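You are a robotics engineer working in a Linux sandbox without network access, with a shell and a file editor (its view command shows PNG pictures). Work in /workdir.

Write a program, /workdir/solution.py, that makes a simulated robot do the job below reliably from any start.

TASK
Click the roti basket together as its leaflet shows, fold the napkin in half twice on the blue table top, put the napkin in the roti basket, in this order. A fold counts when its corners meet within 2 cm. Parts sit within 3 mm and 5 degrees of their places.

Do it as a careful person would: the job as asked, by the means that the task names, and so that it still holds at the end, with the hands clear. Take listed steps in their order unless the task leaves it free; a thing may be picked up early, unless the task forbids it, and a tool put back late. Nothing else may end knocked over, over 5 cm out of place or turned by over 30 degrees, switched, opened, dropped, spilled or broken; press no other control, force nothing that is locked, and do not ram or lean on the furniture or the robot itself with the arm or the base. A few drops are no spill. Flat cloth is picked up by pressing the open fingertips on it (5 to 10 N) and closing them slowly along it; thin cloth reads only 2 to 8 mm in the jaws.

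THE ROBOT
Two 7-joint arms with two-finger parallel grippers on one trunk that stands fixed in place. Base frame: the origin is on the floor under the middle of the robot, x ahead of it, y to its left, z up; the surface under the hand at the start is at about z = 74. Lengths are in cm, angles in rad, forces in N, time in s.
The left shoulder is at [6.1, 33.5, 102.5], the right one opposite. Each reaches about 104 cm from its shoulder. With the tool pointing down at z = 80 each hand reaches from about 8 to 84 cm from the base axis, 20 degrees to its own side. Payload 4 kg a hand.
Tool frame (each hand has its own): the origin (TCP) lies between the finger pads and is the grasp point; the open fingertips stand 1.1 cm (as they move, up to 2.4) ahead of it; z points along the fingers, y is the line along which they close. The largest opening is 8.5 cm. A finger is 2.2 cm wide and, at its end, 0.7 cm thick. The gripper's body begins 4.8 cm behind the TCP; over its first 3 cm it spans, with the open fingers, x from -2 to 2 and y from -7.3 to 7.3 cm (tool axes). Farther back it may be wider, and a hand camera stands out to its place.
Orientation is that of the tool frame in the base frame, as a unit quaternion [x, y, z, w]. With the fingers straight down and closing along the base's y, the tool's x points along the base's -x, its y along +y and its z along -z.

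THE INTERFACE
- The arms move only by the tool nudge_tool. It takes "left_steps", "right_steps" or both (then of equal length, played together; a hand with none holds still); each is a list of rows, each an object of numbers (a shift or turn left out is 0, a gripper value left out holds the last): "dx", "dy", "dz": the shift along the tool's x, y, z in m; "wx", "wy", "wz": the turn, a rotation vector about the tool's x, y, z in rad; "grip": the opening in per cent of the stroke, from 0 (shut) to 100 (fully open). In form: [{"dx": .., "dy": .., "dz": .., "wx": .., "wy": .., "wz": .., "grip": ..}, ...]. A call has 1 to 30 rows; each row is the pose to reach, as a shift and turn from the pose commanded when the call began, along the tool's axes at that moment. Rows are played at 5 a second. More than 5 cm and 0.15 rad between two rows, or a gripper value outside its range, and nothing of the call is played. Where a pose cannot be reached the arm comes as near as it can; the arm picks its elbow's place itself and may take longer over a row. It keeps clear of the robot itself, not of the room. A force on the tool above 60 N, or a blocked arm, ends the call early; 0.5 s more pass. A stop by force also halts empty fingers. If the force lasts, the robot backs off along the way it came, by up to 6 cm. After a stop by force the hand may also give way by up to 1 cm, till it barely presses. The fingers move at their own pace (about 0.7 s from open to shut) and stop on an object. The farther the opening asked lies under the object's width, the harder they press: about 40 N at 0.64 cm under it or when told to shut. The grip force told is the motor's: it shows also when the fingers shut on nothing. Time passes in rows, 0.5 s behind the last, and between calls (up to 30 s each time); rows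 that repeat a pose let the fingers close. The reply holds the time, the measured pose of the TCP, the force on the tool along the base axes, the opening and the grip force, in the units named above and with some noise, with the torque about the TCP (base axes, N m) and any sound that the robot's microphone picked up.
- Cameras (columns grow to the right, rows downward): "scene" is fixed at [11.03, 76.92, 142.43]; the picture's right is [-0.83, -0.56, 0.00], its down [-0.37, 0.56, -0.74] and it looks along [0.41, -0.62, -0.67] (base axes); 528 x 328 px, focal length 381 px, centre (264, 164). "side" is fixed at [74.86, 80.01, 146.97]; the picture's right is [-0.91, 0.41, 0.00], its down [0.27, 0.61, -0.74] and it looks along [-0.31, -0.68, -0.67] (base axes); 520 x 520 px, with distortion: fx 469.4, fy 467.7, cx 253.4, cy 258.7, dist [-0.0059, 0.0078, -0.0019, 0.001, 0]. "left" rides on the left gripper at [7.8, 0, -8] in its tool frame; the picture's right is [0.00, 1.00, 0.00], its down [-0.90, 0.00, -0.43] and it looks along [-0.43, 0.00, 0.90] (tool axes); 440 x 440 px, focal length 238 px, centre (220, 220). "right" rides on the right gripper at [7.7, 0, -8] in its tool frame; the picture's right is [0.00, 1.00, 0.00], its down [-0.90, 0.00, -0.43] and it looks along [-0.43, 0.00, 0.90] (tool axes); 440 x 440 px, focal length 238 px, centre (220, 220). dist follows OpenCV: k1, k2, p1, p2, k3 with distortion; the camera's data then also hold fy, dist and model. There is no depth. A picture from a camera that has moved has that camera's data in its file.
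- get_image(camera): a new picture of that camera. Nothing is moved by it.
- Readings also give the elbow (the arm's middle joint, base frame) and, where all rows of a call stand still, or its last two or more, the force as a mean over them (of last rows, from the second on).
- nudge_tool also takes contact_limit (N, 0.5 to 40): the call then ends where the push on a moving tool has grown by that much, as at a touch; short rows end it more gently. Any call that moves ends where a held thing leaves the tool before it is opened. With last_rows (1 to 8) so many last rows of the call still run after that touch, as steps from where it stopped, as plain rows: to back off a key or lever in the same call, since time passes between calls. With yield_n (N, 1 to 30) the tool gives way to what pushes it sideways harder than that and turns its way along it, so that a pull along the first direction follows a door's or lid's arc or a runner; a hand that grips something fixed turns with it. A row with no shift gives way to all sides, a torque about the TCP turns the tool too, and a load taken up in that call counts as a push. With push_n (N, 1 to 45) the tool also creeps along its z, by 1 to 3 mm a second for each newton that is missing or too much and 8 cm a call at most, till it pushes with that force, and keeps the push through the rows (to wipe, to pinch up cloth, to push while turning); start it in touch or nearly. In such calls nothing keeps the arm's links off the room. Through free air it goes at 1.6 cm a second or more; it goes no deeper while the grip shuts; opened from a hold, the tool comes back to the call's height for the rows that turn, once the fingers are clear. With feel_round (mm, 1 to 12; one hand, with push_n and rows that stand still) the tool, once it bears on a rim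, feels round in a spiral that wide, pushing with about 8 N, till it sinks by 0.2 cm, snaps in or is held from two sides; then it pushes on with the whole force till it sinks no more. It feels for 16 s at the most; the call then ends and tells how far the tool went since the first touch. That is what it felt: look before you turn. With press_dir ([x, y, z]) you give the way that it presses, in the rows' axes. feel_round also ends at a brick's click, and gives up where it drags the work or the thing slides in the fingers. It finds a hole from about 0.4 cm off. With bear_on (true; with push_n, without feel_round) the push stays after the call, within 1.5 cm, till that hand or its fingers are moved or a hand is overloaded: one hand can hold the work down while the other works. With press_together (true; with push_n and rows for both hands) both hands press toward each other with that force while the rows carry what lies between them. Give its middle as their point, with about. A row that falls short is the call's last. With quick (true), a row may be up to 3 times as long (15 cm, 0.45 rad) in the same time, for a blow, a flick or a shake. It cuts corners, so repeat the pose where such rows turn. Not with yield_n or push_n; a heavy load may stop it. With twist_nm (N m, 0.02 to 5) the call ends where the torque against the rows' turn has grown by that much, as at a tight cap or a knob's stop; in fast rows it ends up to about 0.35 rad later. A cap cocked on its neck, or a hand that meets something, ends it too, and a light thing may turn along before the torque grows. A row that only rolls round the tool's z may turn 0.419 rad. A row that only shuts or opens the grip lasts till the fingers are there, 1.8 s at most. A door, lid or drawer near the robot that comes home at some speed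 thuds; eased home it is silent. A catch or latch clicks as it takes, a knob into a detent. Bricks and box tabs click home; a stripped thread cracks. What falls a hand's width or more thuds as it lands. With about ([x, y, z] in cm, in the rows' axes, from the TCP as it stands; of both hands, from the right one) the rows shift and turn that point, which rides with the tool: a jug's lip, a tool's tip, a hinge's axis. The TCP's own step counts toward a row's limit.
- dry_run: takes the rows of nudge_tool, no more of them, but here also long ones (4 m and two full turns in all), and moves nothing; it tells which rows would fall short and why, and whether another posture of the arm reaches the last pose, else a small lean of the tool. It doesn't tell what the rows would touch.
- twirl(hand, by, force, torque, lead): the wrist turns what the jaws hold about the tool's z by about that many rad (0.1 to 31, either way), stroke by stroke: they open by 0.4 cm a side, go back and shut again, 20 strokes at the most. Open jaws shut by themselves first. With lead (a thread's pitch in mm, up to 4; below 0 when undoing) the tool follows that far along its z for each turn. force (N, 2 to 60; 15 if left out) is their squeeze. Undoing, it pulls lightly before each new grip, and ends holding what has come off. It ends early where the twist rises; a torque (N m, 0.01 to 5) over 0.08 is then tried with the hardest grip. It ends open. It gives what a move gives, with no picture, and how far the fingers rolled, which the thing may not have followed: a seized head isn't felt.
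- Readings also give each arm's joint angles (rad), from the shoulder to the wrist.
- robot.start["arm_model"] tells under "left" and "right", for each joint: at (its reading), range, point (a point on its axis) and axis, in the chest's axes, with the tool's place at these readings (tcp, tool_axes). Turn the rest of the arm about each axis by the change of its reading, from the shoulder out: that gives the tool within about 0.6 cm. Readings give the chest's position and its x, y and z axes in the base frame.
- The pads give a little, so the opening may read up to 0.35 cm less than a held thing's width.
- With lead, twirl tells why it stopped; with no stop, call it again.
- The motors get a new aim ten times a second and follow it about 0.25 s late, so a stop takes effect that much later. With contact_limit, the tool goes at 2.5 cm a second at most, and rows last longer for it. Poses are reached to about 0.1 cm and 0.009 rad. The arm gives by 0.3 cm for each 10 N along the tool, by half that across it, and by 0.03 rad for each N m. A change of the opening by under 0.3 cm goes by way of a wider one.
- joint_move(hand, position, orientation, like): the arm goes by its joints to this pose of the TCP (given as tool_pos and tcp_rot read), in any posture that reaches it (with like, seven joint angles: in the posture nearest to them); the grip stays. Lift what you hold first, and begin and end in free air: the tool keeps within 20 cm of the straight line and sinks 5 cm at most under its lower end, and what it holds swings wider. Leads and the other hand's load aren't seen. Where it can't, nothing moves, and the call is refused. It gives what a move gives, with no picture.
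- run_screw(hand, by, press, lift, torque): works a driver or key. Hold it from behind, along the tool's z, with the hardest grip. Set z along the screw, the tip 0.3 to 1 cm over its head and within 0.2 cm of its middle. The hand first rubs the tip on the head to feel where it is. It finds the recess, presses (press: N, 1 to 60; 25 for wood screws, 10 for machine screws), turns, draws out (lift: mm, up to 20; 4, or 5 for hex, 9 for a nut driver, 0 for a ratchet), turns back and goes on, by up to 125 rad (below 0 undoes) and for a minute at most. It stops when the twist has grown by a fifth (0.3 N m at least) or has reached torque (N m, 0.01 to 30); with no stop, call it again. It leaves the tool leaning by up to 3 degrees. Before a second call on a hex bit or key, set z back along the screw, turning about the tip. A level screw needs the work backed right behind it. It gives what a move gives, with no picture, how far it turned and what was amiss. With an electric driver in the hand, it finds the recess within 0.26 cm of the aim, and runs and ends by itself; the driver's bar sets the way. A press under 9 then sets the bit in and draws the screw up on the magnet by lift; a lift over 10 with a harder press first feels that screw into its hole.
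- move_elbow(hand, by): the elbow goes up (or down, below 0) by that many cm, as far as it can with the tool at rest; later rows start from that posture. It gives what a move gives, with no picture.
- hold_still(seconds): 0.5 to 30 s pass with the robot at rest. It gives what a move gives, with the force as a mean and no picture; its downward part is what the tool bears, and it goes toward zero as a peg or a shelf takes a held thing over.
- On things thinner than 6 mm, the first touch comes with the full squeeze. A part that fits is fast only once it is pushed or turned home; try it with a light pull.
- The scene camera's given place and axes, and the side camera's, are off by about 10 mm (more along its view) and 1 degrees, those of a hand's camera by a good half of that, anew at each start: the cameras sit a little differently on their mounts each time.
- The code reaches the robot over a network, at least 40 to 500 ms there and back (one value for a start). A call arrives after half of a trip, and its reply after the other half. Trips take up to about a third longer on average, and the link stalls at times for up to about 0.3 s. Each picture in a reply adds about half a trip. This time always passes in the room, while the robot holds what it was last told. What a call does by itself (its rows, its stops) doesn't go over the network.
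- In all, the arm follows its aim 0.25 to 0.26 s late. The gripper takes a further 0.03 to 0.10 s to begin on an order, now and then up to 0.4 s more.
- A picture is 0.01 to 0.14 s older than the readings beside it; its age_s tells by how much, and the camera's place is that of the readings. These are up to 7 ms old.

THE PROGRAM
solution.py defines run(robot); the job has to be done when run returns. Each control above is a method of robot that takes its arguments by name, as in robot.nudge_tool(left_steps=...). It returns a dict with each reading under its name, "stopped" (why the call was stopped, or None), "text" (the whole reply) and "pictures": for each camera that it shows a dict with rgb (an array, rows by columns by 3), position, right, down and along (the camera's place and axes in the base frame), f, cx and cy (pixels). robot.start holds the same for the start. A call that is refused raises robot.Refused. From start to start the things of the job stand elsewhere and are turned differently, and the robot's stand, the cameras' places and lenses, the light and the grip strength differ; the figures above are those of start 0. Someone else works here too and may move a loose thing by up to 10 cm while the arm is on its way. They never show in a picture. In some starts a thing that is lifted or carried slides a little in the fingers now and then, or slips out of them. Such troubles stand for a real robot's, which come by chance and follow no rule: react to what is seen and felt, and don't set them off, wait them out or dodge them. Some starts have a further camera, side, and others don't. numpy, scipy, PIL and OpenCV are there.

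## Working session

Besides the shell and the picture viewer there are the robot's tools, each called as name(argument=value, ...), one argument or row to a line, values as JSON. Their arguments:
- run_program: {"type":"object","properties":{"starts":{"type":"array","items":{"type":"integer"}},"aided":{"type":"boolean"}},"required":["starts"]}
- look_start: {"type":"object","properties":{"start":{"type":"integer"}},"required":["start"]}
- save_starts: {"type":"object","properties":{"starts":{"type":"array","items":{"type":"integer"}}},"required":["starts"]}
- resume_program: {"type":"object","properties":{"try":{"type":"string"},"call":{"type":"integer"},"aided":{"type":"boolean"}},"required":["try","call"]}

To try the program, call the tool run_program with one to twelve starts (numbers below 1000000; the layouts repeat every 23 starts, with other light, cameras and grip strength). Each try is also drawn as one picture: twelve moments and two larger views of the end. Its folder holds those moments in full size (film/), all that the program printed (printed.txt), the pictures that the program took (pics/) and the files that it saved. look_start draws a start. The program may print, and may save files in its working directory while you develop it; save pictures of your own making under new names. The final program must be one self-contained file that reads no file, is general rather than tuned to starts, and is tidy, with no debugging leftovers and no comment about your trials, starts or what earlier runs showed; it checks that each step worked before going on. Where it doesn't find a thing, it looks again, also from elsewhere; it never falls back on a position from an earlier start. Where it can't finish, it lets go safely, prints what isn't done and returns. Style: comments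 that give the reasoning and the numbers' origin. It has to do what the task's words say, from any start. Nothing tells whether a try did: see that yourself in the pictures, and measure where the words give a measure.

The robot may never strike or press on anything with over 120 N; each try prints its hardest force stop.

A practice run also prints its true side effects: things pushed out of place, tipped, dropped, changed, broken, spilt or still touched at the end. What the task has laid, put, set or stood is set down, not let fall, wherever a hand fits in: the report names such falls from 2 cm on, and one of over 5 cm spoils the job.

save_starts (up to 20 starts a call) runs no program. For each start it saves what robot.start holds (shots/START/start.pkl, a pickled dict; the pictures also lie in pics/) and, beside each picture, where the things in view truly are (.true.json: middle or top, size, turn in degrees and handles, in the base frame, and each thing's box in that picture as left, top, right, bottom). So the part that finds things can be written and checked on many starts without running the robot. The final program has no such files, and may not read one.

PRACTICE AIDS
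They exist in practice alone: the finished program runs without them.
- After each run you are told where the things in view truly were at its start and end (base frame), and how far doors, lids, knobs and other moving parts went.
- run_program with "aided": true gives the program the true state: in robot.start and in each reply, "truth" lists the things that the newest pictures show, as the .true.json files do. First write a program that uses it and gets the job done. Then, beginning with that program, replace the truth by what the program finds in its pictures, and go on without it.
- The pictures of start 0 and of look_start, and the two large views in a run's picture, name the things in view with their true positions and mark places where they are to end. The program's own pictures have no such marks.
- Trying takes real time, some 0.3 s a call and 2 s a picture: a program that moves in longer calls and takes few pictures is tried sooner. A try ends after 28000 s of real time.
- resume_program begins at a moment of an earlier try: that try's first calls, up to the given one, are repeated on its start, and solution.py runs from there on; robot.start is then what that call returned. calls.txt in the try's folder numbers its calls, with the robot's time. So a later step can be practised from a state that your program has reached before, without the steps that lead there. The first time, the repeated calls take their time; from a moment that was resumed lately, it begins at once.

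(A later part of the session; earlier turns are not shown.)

View /workdir/v/a.png

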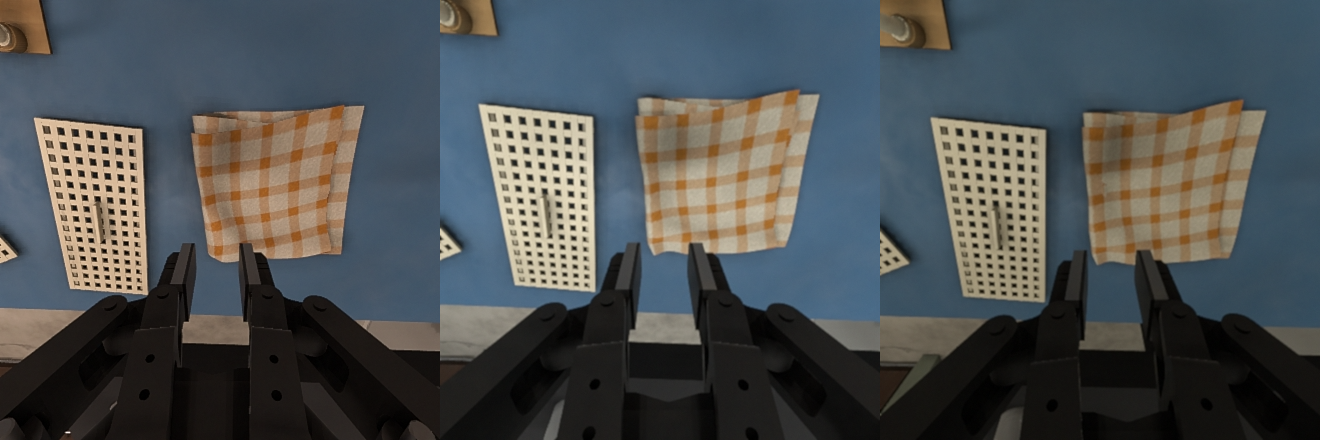

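```bash
cd /workdir && ls && cat p1_motion.py
```

```text
a.png
base.py
c1.py
c10.py
c11.py
c12.py
c13.py
c2.py
c3.py
c4.py
c5.py
c6.py
c7.py
c8.py
c9.py
caltest.py
cbase.py
cl.py
crop.py
dev.py
last.sh
mm.py
mock.py
mont.py
old
p1_motion.py
pics
pin.py
r8.py
r9.py
runs
shots
solution.py
start0
tab.py
v
import cv2
import numpy as np
from scipy.optimize import least_squares
from scipy.spatial.transform import Rotation

HANDS = ("left", "right")
UP = np.array([0.0, 0.0, 1.0])
TABLE = 74.0            # height of the table top, from the task sheet
TIP = 2.42              # nearly shut fingertips ahead of the TCP, by touch
STROKE = 8.53           # opening at grip 100
ROW_SHIFT = 4.5         # a row may shift 5 cm and turn 0.15 rad
ROW_TURN = 0.14
REACH = 72.0            # shoulder to wrist: 73.5 stretched, less a reserve


class Trouble(Exception):
    """A step did not work."""


# ------------------------------------------------------------------ geometry

def unit(v):
    return np.asarray(v, float) / np.linalg.norm(v)


def heading(degrees):
    a = np.radians(degrees)
    return np.array([np.cos(a), np.sin(a), 0.0])


def azimuth(v):
    return np.degrees(np.arctan2(v[1], v[0]))


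def wrap(degrees, period=360.0):
    return (degrees + period / 2) % period - period / 2


def turn(axis, degrees):
    return Rotation.from_rotvec(unit(axis) * np.radians(degrees)).as_matrix()


def at_height(p, z):
    return np.array([p[0], p[1], z])


def down(side, lean=0.0, toward=None):
    """Tool axes with the fingers down and the camera on the azimuth `side`.

    The fingers then swing by `lean` degrees to the azimuth `toward`, which is
    the camera's side if left out."""
    x = heading(side)
    axes = np.column_stack([x, np.cross(-UP, x), -UP])
    way = x if toward is None else heading(toward)
    return turn(np.cross(way, UP), lean) @ axes


class Pose:
    """A place `p` and axes `R`; a @ b is b, given in a's frame."""

    def __init__(self, p, R):
        self.p, self.R = np.array(p, float), np.array(R, float)

    def __matmul__(self, other):
        return Pose(self.point(other.p), self.R @ other.R)

    def point(self, local):
        return self.p + np.asarray(local, float) @ self.R.T

    def local(self, point):
        return (np.asarray(point, float) - self.p) @ self.R

    def inverse(self):
        return Pose(-self.p @ self.R, self.R.T)

    def shifted(self, by):
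        return Pose(self.p + by, self.R)

    def backed(self, cm):
        return self.shifted(-cm * self.R[:, 2])

    @property
    def yaw(self):
        return azimuth(self.R[:, 0])


def flat(x, y, yaw, z=TABLE):
    return Pose([x, y, z], turn(UP, yaw))


def tips_at(point, axes):
    return Pose(point, axes).backed(TIP)


def between(a, b, step=ROW_SHIFT, extra_turns=0, rows=1):
    """Poses on the straight way from a to b. The tool's z swings the short
    way; the roll about it can take whole turns more or less."""
    normal = np.cross(a.R[:, 2], b.R[:, 2])
    sine = np.linalg.norm(normal)
    swing = normal / max(sine, 1e-9) * np.arctan2(sine, a.R[:, 2] @ b.R[:, 2])
    swung = Rotation.from_rotvec(swing).as_matrix() @ a.R
    roll = Rotation.from_matrix(swung.T @ b.R).as_rotvec()[2]
    roll += 2 * np.pi * extra_turns
    count = max(rows, np.linalg.norm(b.p - a.p) / step,
                np.hypot(np.linalg.norm(swing), roll) / ROW_TURN)
    count = int(np.ceil(count))
    return [Pose(a.p + (b.p - a.p) * f,
                 Rotation.from_rotvec(swing * f).as_matrix() @ a.R
                 @ Rotation.from_rotvec([0, 0, roll * f]).as_matrix())
            for f in np.arange(1, count + 1) / count]


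# ---------------------------------------------------------------------- arms

class Arms:
    """Moves the hands to poses in the base frame."""

    def __init__(self, robot):
        self.robot = robot
        self.reply = robot.start
        self.shoulder, self.roll_sign = {}, {}
        for hand in HANDS:
            model = robot.start["arm_model"][hand]
            joint = np.array(model["point"])
            self.shoulder[hand] = joint[1] + robot.start["chest position"]
            self.upper_arm = np.linalg.norm(joint[3] - joint[1])
            self.forearm = np.linalg.norm(joint[5] - joint[3])
            self.hand_length = np.linalg.norm(model["tcp"] - joint[5])
            # The right arm counts its last joint the other way round.
            self.roll_sign[hand] = np.sign(np.dot(model["axis"][6], -UP))

    def pose(self, hand):
        axes = Rotation.from_quat(self.reply[hand + "_tcp_rot"]).as_matrix()
        return Pose(self.reply[hand + "_tool_pos"], axes)

    def opening(self, hand):
        return self.reply[hand + "_opening"]

    def posture(self, hand, pose):
        """Shoulder-to-wrist distance, wrist bend and wrist roll (degrees) of
        the arm at this pose, with the elbow straight up."""
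        wrist = pose.backed(self.hand_length).p
        span = np.linalg.norm(wrist - self.shoulder[hand])
        along = (wrist - self.shoulder[hand]) / span
        a, b = self.upper_arm, self.forearm
        d = np.clip(span, a - b + 0.1, a + b - 0.1)
        foot = (a * a - b * b + d * d) / (2 * d)
        rise = unit(UP - along * along[2]) * np.sqrt(a * a - foot * foot)
        fore = unit((d - foot) * along - rise) @ pose.R
        return span, np.degrees(np.arccos(fore[2])), -azimuth(fore)

    def strain(self, hand, pose):
        """Near 0 for an easy pose, over 1 for one at the arm's limits."""
        span, bend, roll = self.posture(hand, pose)
        # The elbow folds to 24 cm, the wrist bends 117 and rolls 175 degrees;
        # past 150 the arm swings its elbow far out to spare the wrist.
        return max((span - REACH + 6) / 6, (31 - span) / 5, (bend - 102) / 12,
                   (abs(roll) - 110) / 45, 0.0)

    def unwind(self, hand, pose):
        """Goes by the joints to a pose in free air, ending elbow up."""
        span, bend, roll = self.posture(hand, pose)
        way = azimuth(pose.backed(self.hand_length).p - self.shoulder[hand])
        sign = self.roll_sign[hand]
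        like = np.radians([-sign * way, 35, 0, 75, 0, bend, sign * roll])
        self.reply = self.robot.joint_move(
            hand=hand, position=pose.p.tolist(), like=like.tolist(),
            orientation=Rotation.from_matrix(pose.R).as_quat().tolist())

    def route(self, hand, goals, step=ROW_SHIFT):
        """Poses through the goals, rolling the way that the wrist can go."""
        here = self.pose(hand)
        joint = self.reply[hand + "_joint angles"][6] * self.roll_sign[hand]
        roll = np.degrees(joint)
        roll += wrap(self.posture(hand, here)[2] - roll)
        poses = []
        for goal in goals:
            for pose in between(here, goal):
                roll += wrap(self.posture(hand, pose)[2] - roll)
            # A little overwinding is better than a whole turn on a short way.
            turns = -round(roll / 360) if abs(roll) > 190 else 0
            poses += between(here, goal, step, turns)
            here, roll = goal, roll + 360 * turns
        return poses

    def nudge(self, **arguments):
        self.reply = self.robot.nudge_tool(**arguments)
        return self.reply

    def play(self, paths, grip=None, **options):
        """Runs the hands through lists of poses of equal length. Returns
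        whether they got to the end."""
        count = len(next(iter(paths.values())))
        done = 0
        while done < count:
            # 21 rows turn less than half a turn, so no rotation vector flips.
            batch = min(21, count - done)
            starts = {hand: self.pose(hand) for hand in paths}
            lead = max(len(between(starts[h], paths[h][done])) for h in paths)
            if lead > 1:
                batch = 1
            steps = {}
            for hand, start in starts.items():
                poses = between(start, paths[hand][done], rows=lead)
                poses += paths[hand][done + 1:done + batch]
                steps[hand + "_steps"] = [self.row(start, pose, grip)
                                          for pose in poses[:21]]
            self.nudge(**steps, **options)
            if self.reply["stopped"] or "out of reach" in self.reply["text"]:
                return False
            done += batch if lead <= 21 else 0
        return True

    @staticmethod
    def row(start, pose, grip):
        step = start.inverse() @ pose
        numbers = [*step.p / 100, *Rotation.from_matrix(step.R).as_rotvec()]
        row = dict(zip(("dx", "dy", "dz", "wx", "wy", "wz"), map(float, numbers)))
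        if grip is not None:
            row["grip"] = float(min(100, 100 * grip / STROKE))
        return row

    def move(self, hand, *goals, step=ROW_SHIFT, **options):
        return self.play({hand: self.route(hand, goals, step)}, **options)

    def move_both(self, goals, step=ROW_SHIFT, **options):
        """Straight to the goals, all hands in the same time."""
        rows = max(len(between(self.pose(h), g, step)) for h, g in goals.items())
        return self.play({h: between(self.pose(h), g, step, rows=rows)
                          for h, g in goals.items()}, **options)

    def grip(self, hands, opening):
        row = {"grip": float(min(100, 100 * opening / STROKE))}
        self.nudge(**{hand + "_steps": [row] for hand in hands})
```

```bash
cd /workdir && cat dev.py cbase.py c13.py c9.py && cat mont.py r9.py mock.py
```

```text
# ---- dev helpers
import os,sys,pickle,traceback,time
np.set_printoptions(precision=2,suppress=True,linewidth=200)
def variant():
    sys.stdout=open('log.txt','w',buffering=1)
    return int(os.getcwd().split('start')[-1])//23
def say(a,tag,*hs):
    r=a.reply
    for h in hs or HANDS:
        print(tag,h[0],r['t'],r[h+'_tool_pos'],'F',r[h+'_wrist_force'],'op',r[h+'_opening'],r[h+'_grasp_force'],'q',np.array(r[h+'_joint angles']),(r['stopped'] or '')[:60],[l[:150] for l in r['text'].split('\n') if 'reach' in l or 'heard' in l])
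def shot(a,c,name=None):
    r=a.robot.get_image(camera=c); p=r['pictures'][c]
    if r.get('truth'): a.truth=r['truth']
    if name:
        cv2.imwrite(name+'.png',p['rgb'][...,::-1])
        pickle.dump(dict(cam=c,pic=p,truth=r.get('truth'),last={k:v for k,v in a.reply.items() if k!='pictures'}),open(name+'.pkl','wb'))
    return p
def tru(a,name): return [t for t in a.truth if t['name']==name and 'centre' in t]
def nap(a,name=None,cam='side'):
    shot(a,cam,name); t=tru(a,'napkin')
    if t:
        c=np.array(t[0]['own_corners'])
        print(name,t[0]['own_corners'],t[0]['top_z'],t[0].get('lies_open'),'d',np.array([np.linalg.norm(c[i]-c[j]) for i,j in((0,3),(1,2),(0,1),(2,3),(0,2),(1,3))])); return c
def run(robot):
    k=variant()
    try: main(robot,k)
    except Exception: traceback.print_exc(file=sys.stdout)
def pinch(a,S,W,F=7,n=None,above=0.7):
    n=n or int(round(W/0.37))
    g=W/STROKE*100
    T={h:p.shifted(above*UP) for h,p in S.items()}
    if W>5:
        tip=np.interp(g,[20,35,60,100],[2.42,2.35,2.06,1.08]); T={h:p.backed(tip-2.3) for h,p in T.items()}
    ok=a.move_both(T,step=2,grip=W); a.move_both(T)
    if not ok: say(a,'short False',*S)
    a.nudge(**{h+'_steps':[{}]*7 for h in S},push_n=F)
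    rows=[{}]*2+[{'grip':min(100,x)} for x in np.linspace(g,0,n)]+[{'grip':0}]
    a.nudge(**{h+'_steps':rows for h in S},push_n=F); say(a,'pinched',*S)
def lay(a,S,d,end,prof,tag='',step=1.1,spin=0,cam='side'):
    """prof: (travel, height, tilt) knots; end: where the middle of the tips ends; spin: turn about the vertical while hanging"""
    if len(S)==2:
        h0,h1=S; u=unit(S[h1].p-S[h0].p); S={h0:S[h0].shifted(0.1*u),h1:S[h1].shifted(-0.1*u)}
    mid=np.mean([p.point([0,0,TIP]) for p in S.values()],0); to=at_height(end,mid[2])
    def at(p,s,z,t,f=1,g=1):
        Rz=turn(UP,spin*g)
        return tips_at(mid+f*(to-mid+d*(s-prof[-1][0]))+Rz@(p.point([0,0,TIP])-mid)+z*UP,turn(np.cross(UP,d),t)@Rz@p.R)
    z0=prof[0][1]
    if spin: K=[(0,z0*f,0,0,0) for f in np.linspace(0.1,1,10)]+[(0,z0,0,f,f) for f in (1-np.cos(np.linspace(0,np.pi,21)[1:]))/2]
    else: K=[(0,z0*min(1,f*1.3),0,f,0) for f in np.linspace(0,1,int(np.linalg.norm(at(S[h0],*prof[0]).p-S[h0].p)/1.5)+2)[1:]]
    ok=a.play({h:[at(p,*k) for k in K] for h,p in S.items()})
    if not ok: print('note upfail',a.reply['text'][-90:].replace('\n',' '))
    if tag: nap(a,'hang'+tag,cam)
    K=[np.array(k0)+f*(np.array(k1)-k0) for k0,k1 in zip(prof,prof[1:]) for f in np.linspace(0,1,int(max(np.hypot(k1[0]-k0[0],k1[1]-k0[1])/step,abs(k1[2]-k0[2])/6))+2)[1:]]
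    ok=a.play({h:[at(p,*k) for k in K] for h,p in S.items()})
    if not ok: print('note dnfail',a.reply['text'][-90:].replace('\n',' '))
    if tag: nap(a,'laid'+tag,cam)
def release(a,S,d,far=3,op=2.1,rise=2.5):
    E={h:a.pose(h) for h in S}
    a.play({h:[E[h]]*3 for h in S},grip=op)
    a.play({h:[E[h].shifted(d*far*f+rise*f*UP) for f in np.linspace(0.1,1,6)]+[E[h].shifted(d*far+(rise+6*f)*UP) for f in np.linspace(0.3,1,3)] for h in S})
def fold1(a,W=4.4):
    a.unwind('left',Pose([48,24,92],down(60))); a.unwind('right',Pose([48,-12,92],down(-60)))
    A,B,C,D=nap(a)
    ml,mr=(A+D)/2,(B+C)/2; u=unit(at_height(ml-mr,0)); yaw=azimuth(u)
    S={'left':tips_at(ml-3*u,down(yaw)),'right':tips_at(mr+3*u,down(yaw+180))}
    a.move_both({h:S[h].shifted(5*UP) for h in S},grip=W)
    pinch(a,S,W,n=12)
    lay(a,S,heading(180),[41,8],[(0,17,0),(21,0.6,0)]); release(a,S,heading(180))
    return nap(a,'f1')
def sweep(a,E,out,b,o=0.6,F=8,L=7):
    """E: edge points per hand (left is the far one); out: outward direction"""
    yaw=azimuth(np.cross([0,np.sign(out[1]),0]*np.abs(out[1])+[out[0]*np.sign(out[1]),0,0] if 0 else out*np.sign(out[1]),UP)); W=b+o
    S={h:tips_at(at_height(E[h],74.2)+out*(o-b)/2,down(yaw+(0 if h=='left' else 180),-L)) for h in E}
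    a.move_both({h:S[h].shifted(5*UP) for h in S},grip=W)
    T={h:S[h].shifted(0.8*UP) for h in S}; a.move_both(T,step=2); a.move_both(T)
    a.nudge(**{h+'_steps':[{}]*7 for h in S},push_n=F)
    ws=list(np.linspace(W,0,int(W/0.34)+1))+[0]*4
    a.nudge(**{h+'_steps':[{'grip':100*w/STROKE,'dy':-(out@S[h].R[:,1])*(W-w2)/200} for w,w2 in zip([W]+ws[:-1],ws)] for h in S},push_n=F)
    say(a,'pinched',*S)
    return {h:tips_at(at_height(E[h],74.0)-out*b,S[h].R) for h in S}
def path(a,S,d,K,step=1.2,**kw):
    """K: knots (travel, height, tilt), the first is where it is"""
    at=lambda p,s,z,t=0:tips_at(p.point([0,0,TIP])+d*s+z*UP,turn(np.cross(UP,d),t)@p.R)
    K=[np.r_[k,0][:3] for k in K]
    K=[k0+f*(k1-k0) for k0,k1 in zip(K,K[1:]) for f in np.linspace(0,1,int(max(np.hypot(*(k1-k0)[:2])/step,abs(k1[2]-k0[2])/6))+2)[1:]]
    if not a.play({h:[at(p,*k) for k in K] for h,p in S.items()},**kw): print('note fail',a.reply['text'][-90:].replace('\n',' '))
def crease_pinch(a,E,out,b,o,lean,F=7,pin=1):
    W=b+o; u=np.cross(out,UP)
    S={h:tips_at(at_height(E[h],74.3)+out*(o-b)/2,down(azimuth(u)+(0 if h=='left' else 180),-lean[h])) for h in E}
    a.move_both({h:S[h].shifted(7*UP) for h in S},grip=W)
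    T={h:S[h].shifted(1.2*UP) for h in S}; a.move_both(T,step=2); a.move_both(T)
    a.nudge(**{h+'_steps':[{}]*8 for h in S},push_n=F)
    ws=list(np.linspace(W,0,int(W/0.34)+1))+[0]*4
    a.nudge(**{h+'_steps':[{'grip':100*w/STROKE,'dy':-pin*(out@S[h].R[:,1])*(W-w2)/200} for w,w2 in zip([W]+ws[:-1],ws)] for h in S},push_n=F)
    say(a,'pinched',*S)
    return {h:tips_at(at_height(E[h],74.0)-out*(b*pin+(1-pin)*(b-o)/2),S[h].R) for h in S}
def start_fold(a,O):
    a.unwind('left',Pose([48,24,92],down(60))); a.unwind('right',Pose([48,-12,92],down(-60)))
    A,B,C,D=nap(a)
    ml,mr=(A+D)/2,(B+C)/2; u=unit(at_height(ml-mr,0)); yaw=azimuth(u); d=np.cross(UP,u)
    S={'left':tips_at(ml-3*u,down(yaw)),'right':tips_at(mr+3*u,down(yaw+180))}
    a.move_both({h:S[h].shifted(5*UP) for h in S},grip=4.4)
    pinch(a,S,4.4,n=12)
    lay(a,S,d,O,[(0,17,0),(21,0.6,0)]); release(a,['left'],d)
    a.move('left',Pose([42,42,92],down(80))); nap(a,'f1')
    return u,d,S['right'].R,np.linalg.norm(ml-mr)/2-3
def scoop(a,h,e,inw,th,b,o=1.0,F=6,pin=1):
    """e: point on the nose; inw: direction into the cloth"""
    W=(b+o)/np.cos(np.radians(th)); Rr=down(wrap(azimuth(inw)-90,180),th,azimuth(inw)); c=Rr[:,1]*np.sign(Rr[:,1]@inw)
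    tip=lambda w:np.interp(w/STROKE*100,[20,35,60,100],[2.42,2.35,2.06,1.08])
    def at(w,adv,z): return Pose(at_height(e,74+z+0.7*np.sin(np.radians(th)))+inw*(adv-o)+c*w/2,Rr).backed(tip(w))
    a.move(h,at(W,0,7),grip=W); a.move(h,at(W,0,1.2),step=2)
    a.nudge(**{h+'_steps':[{}]*8},push_n=F)
    P0=at(W,0,0); ws=list(np.linspace(W,0,int(W/0.34)+1))+[0]*4; rows=[]
    for w,w2 in zip([W]+ws[:-1],ws):
        q=P0.local(at(w2,(W-w2)*np.cos(np.radians(th))*pin,0).p-(tip(W)-tip(w2))*Rr[:,2]*0)
        rows.append({'grip':100*w/STROKE,'dy':q[1]/100,'dz':q[2]/100})
    a.nudge(**{h+'_steps':rows},push_n=F); say(a,'pinched',h)
    return a.pose(h)
def main(robot,k):
    a=Arms(robot); h,g='left','right'; sg=-1
    O=np.array([43,11,74.]); W=4.2; ins=2.2; V=k%3
    a.unwind('left',Pose([48,24,92],down(60))); a.unwind('right',Pose([48,-12,92],down(-60)))
    A,B,C,D=nap(a)
    ml,mr=(A+D)/2,(B+C)/2; u=unit(at_height(ml-mr,0)); yaw=azimuth(u); d=np.cross(UP,u)
    S={'left':tips_at(ml-ins*u,down(yaw)),'right':tips_at(mr+ins*u,down(yaw+180))}
    a.move_both({h:S[h].shifted(5*UP) for h in S},grip=W)
    pinch(a,S,W,n=12)
    lay(a,S,d,O,[(0,17,0),(21,0.6,0)]); release(a,[g],d)
    a.move(g,Pose([42,-36,94],down(-80))); c1=nap(a,'f1')
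    R0=S[h].R; r=np.linalg.norm(ml-mr)/2-ins
    def at(t,z): return tips_at(O+turn(UP,sg*t)@(-u*sg)*(np.sqrt(r*r-max(0,z-1.6)**2)-0.4*t/180)+z*UP,turn(UP,sg*t)@R0)
    def go(*K,n=6): a.play({h:[at(*(np.array(k0)+f*(np.array(k1)-k0))) for k0,k1 in zip(K,K[1:]) for f in np.linspace(0,1,2+int(max(abs(k1[0]-k0[0])/n,abs(k1[1]-k0[1])/(n/4))))[1:]]})
    E=((176,173,176)[V],1.6); CONE=[(0,0.7),(15,4),(45,6),(135,6),(162,4),E]
    go(*CONE); c2=nap(a,'a0'); print('RES',0,V,k,*c1.ravel(),*c2.ravel())
    M=at(*E).point([0,0,TIP]); R=at(*E).R
    T=lambda s,z,t=0,w=0:tips_at(at_height(M,74+z)+d*s+w*u,turn(np.cross(UP,-d),-t)@R)
    if V==0:
        a.move(h,T(0.2,1.8,50),step=1); a.move(h,T(0.2,1.8,50),T(0.2,1.8,50),grip=1.2); a.move(h,T(3.2,2.2,50),T(5,5,45),T(3,10,0),step=0.8)
    elif V==1:
        a.move(h,T(0,1.6),T(0,1.6),grip=1.0); a.move(h,T(0.5,1.3),T(2.2,1.0),T(2.2,5),step=0.5)
    else:
        a.move(h,T(0,1.6),T(0,1.6),grip=1.5); a.move(h,T(0.5,3),T(1,6),step=0.8)
    c3=nap(a,'f2'); print('RES',1,V,k,*c2.ravel(),*c3.ravel())
    a.move(h,T(-1,5),grip=0); a.move(h,T(-0.5,2.5),T(1.3,1.0),step=0.6); a.nudge(left_steps=[{}]*8,push_n=3)
    if V==2 or k>=6:
        P=a.pose(h); a.play({h:[P.shifted(d*f) for f in np.linspace(0.2,1.2,6)]},push_n=2)
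    a.move(h,a.pose(h).shifted(6*UP),step=1.5); c4=nap(a,'pr'); print('RES',2,V,k,*c3.ravel(),*c4.ravel())
    a.move(h,Pose([44,36,95],down(20))); shot(a,'left','over'); h='right'
    K=np.array(tru(a,'napkin')[0]['corners']); e=np.sort((c4-O)@u)[0]; far=np.mean((c4-O)@d)
    th=(5,12)[k%2]; b=(3.5,5)[k//2%2]
    a.move(h,Pose(O-d*6-u*14+12*UP,down(0)))
    P=scoop(a,h,O+d*(far+6.5)+e*u,u,th,b); op=a.opening(h); c5=nap(a,'pin3'); print('RES',3,th,b,op,*c4.ravel(),*c5.ravel())
    Bk=flat(50.5,-26.1,-97); H=7.5; T=lambda s,z,th:tips_at(Bk.point([s,0,z]),down(-7,th,83))
    a.move(h,P.shifted(3*UP-2*u),T(-18,H-1,th),T(-12,H,th),step=1.2); nap(a,'rim3')
    a.move(h,T(-4,H-0.5,th/2),T(2,5,0),T(5,2.5,0),step=1.2); nap(a,'laid3')
    a.move(h,T(5,2.5,0),T(5,2.5,0),grip=3.5); a.move(h,T(5.5,5,0),T(5.5,12,0),step=1); c6=nap(a,'f3'); shot(a,h,'f3r')
    print('RES',4,th,b,op,*c4.ravel(),*c6.ravel())
def main(robot,k):
    a=Arms(robot); O=np.array([41,3,74.]); u,d,R0,r=start_fold(a,O); h='right'
    def at(t,z,dr=0,sp=0): return tips_at(O+turn(UP,t)@(-u)*(np.sqrt(r*r-max(0,z-1.6)**2)+dr)+z*UP,turn(UP,t+sp)@R0)
    def go(*K,n=5,**kw):
        K=[np.r_[x,0,0][:4] for x in K]
        a.play({h:[at(*(k0+f*(k1-k0))) for k0,k1 in zip(K,K[1:]) for f in np.linspace(0,1,2+int(max(abs(k1[0]-k0[0])/n,abs(k1[1]-k0[1])/(n/4),abs(k1[2]-k0[2])/0.5,abs(k1[3]-k0[3])/7)))[1:]]},**kw)
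    E=(180,1.6)
    POST=[[(192,2),E],[(205,3),(190,2),E],[(180,7),E],[(180,10.5),(180,7),E],[(160,6),(140,9),(160,6),E],[(155,2.5),E],[(180,1.6,3),(180,1.6,0)],
          [(180,1.6,0,35),(180,1.6,0,-35),E],[(180,6),(180,2),(180,6),(180,2),(180,6),E],[(195,7),(185,4),E],[(180,4,-4),E],[(150,11),(165,8),E]]
    for rep in range(3):
        j=(k+4*rep)%12
        go((0,0.7),(15,4),(45,6),(135,6),(165,4),E,n=6); c1=nap(a,f'a{rep}')
        if j==8: a.play({h:[at(180,z) for z in (5,1.6,5,1.6,5,1.6,5,1.6,1.6)]})
        else: go(E,*POST[j])
        c2=nap(a,f'b{rep}'); print('RES',j,k,rep,*c1.ravel(),*c2.ravel())
        if rep<2: go(E,(165,4),(135,6),(45,6),(15,4),(0,1),(-10,1),(0,0.7),n=7)
    release(a,[h],d); c1=nap(a,'f2'); a.move(h,Pose(O-d*8+12*UP,down(0)),grip=0)
    F=down(0); N=O-d*10; j=12+k%4
    def line(*K,**kw): a.move(h,*[tips_at(p,F) for p in K],step=0.8,**kw)
    if j==12: line(N-3*u+4*UP,N-3*u+1.5*UP,N+4*u+1.3*UP,N+4*u+5*UP)
    if j==13: line(N-3*u+4*UP,N-3*u+1.0*UP,N+2*u+0.9*UP,N+2*u+5*UP)
    if j==14:
        line(N+9*u+4*UP,N+9*u+1.5*UP); a.nudge(right_steps=[{}]*8,push_n=2); P=a.pose(h)
        a.play({h:[P.shifted((u+d)*1.3*f) for f in np.linspace(0.1,1,8)]},push_n=2); a.move(h,a.pose(h).shifted(5*UP))
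    if j==15: line(N+1*u+5*UP,N+1*u+0.6*UP,N+1*u+5*UP)
    c2=nap(a,'f2b'); print('RES',j,k,3,*c1.ravel(),*c2.ravel())
    K=np.array(tru(a,'napkin')[0]['corners']); nose=np.sort((K-O)@u)[:2].mean(); print('K',K.tolist(),nose)
    th=(0,12,30)[k%3]; b=(3,4.5)[k//3%2]; H=(7,9)[k//6]
    P=scoop(a,h,O-d*5.5+nose*u,u,th,b); nap(a,'pin3'); t0=P.point([0,0,TIP]); op=a.opening(h)
    Bk=flat(50.5,-26.1,-97); w=Bk.R[:,0]; T=lambda s,z,th:tips_at(Bk.point([s,0,z]),down(-7,th,83))
    a.move(h,P.shifted(3*UP-2*u),T(-18,H-1,th),T(-12,H,th),step=1.2); nap(a,'rim3')
    a.move(h,T(-4,H-0.5,th/2),T(2,5,0),T(6,2.5,0),step=1.2); nap(a,'laid3')
    a.move(h,T(6,2.5,0),T(6,2.5,0),grip=2.5); a.move(h,T(7,5,0),T(7,12,0),step=1); c3=nap(a,'f3'); shot(a,h,'f3r')
    print('RES',100+th+b/10,H,op,*c2.ravel(),*c3.ravel())
import sys, cv2, numpy as np
def montage(files, out, cols, scale=1.0):
    ims=[cv2.imread(f) if isinstance(f,str) else f for f in files]
    ims=[i for i in ims if i is not None]
    if scale!=1: ims=[cv2.resize(i,None,fx=scale,fy=scale,interpolation=cv2.INTER_CUBIC) for i in ims]
    h=max(i.shape[0] for i in ims); w=max(i.shape[1] for i in ims)
    rows=(len(ims)+cols-1)//cols
    M=np.zeros((rows*h,cols*w,3),np.uint8)
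    for k,i in enumerate(ims):
        M[k//cols*h:k//cols*h+i.shape[0],k%cols*w:k%cols*w+i.shape[1]]=i
    cv2.imwrite(out,M)
if __name__=='__main__':
    montage(sys.argv[4:],sys.argv[1],int(sys.argv[2]),float(sys.argv[3]))
import glob,sys,numpy as np
f=lambda x:'('+' '.join('%4.1f'%v for v in x)+')'
R=[np.array(l.split()[1:],float) for d in glob.glob(f'runs/{sys.argv[1]}_*') for l in open(d+'/log.txt') if l.startswith('RES')]
R.sort(key=lambda r:tuple(r[:3]))
e=lambda c:max(np.linalg.norm(a-b) for a in c for b in c)
for r in R:
    c1=r[-24:-12].reshape(4,3); c2=r[-12:].reshape(4,3)
    print(*['%g'%x for x in r[:-24]],'|',*['DA%s BA%s CB%s %.1f |'%(f((c[3]-c[0])[:2]),f((c[1]-c[0])[:2]),f((c[2]-c[1])[:2]),e(c)) for c in (c1,c2)])
"""Plays solution.py against a fake robot that only moves, and reports the worst strain."""
import pickle,sys,os,numpy as np
from scipy.spatial.transform import Rotation as Rot
src=open('solution.py').read(); G={}; exec(src,G)
class R:
    def __init__(s,n):
        s.start=pickle.load(open(f'shots/{n}/start.pkl','rb')); s.r=dict(s.start); s.r.update(stopped=None,text=''); s.a=G['Arms'](s); s.n=0; s.worst={}
    def chk(s,h,P):
        st=s.a.strain(h,P)
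        if st>s.worst.get((s.n,h),(0.75,))[0]: s.worst[s.n,h]=(round(st,2),P.p,np.array(s.a.posture(h,P)))
    def put(s,h,P): s.r[h+'_tool_pos']=P.p.tolist(); s.r[h+'_tcp_rot']=Rot.from_matrix(P.R).as_quat().tolist(); q=list(s.r[h+'_joint angles']); q[6]=np.radians(s.a.posture(h,P)[2])*s.a.roll_sign[h]; s.r[h+'_joint angles']=q
    def nudge_tool(s,**k):
        s.n+=1; s.a.reply=s.r
        for h in('left','right'):
            if h+'_steps' in k:
                P0=s.a.pose(h); assert len(k[h+'_steps'])<=30,'rows'; Q=P0
                for row in k[h+'_steps']:
                    P=P0@G['Pose']([100*row.get(x,0) for x in('dx','dy','dz')],Rot.from_rotvec([row.get(x,0) for x in('wx','wy','wz')]).as_matrix()); s.chk(h,P)
                    assert np.linalg.norm(P.p-Q.p)<5 and Rot.from_matrix(Q.R.T@P.R).magnitude()<0.15,'step'; Q=P
                s.put(h,P)
        return dict(s.r)
    def joint_move(s,hand,position,orientation,like):
        s.n+=1; P=G['Pose'](position,Rot.from_quat(orientation).as_matrix()); s.chk(hand,P); s.put(hand,P); return dict(s.r)
r=R(int(sys.argv[1])); st=eval(sys.argv[3])
def nap(a,name=None,cam=None):
    c=np.array(st.get(name,st[None]),float); a.truth=[dict(name='napkin',centre=0,corners=st.get('K'))]; return c
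G['nap']=nap; G['say']=lambda *a:None; G['shot']=lambda *a:None
G['main'](r,int(sys.argv[2]))
for k,v in r.worst.items(): print(k,*v)
```

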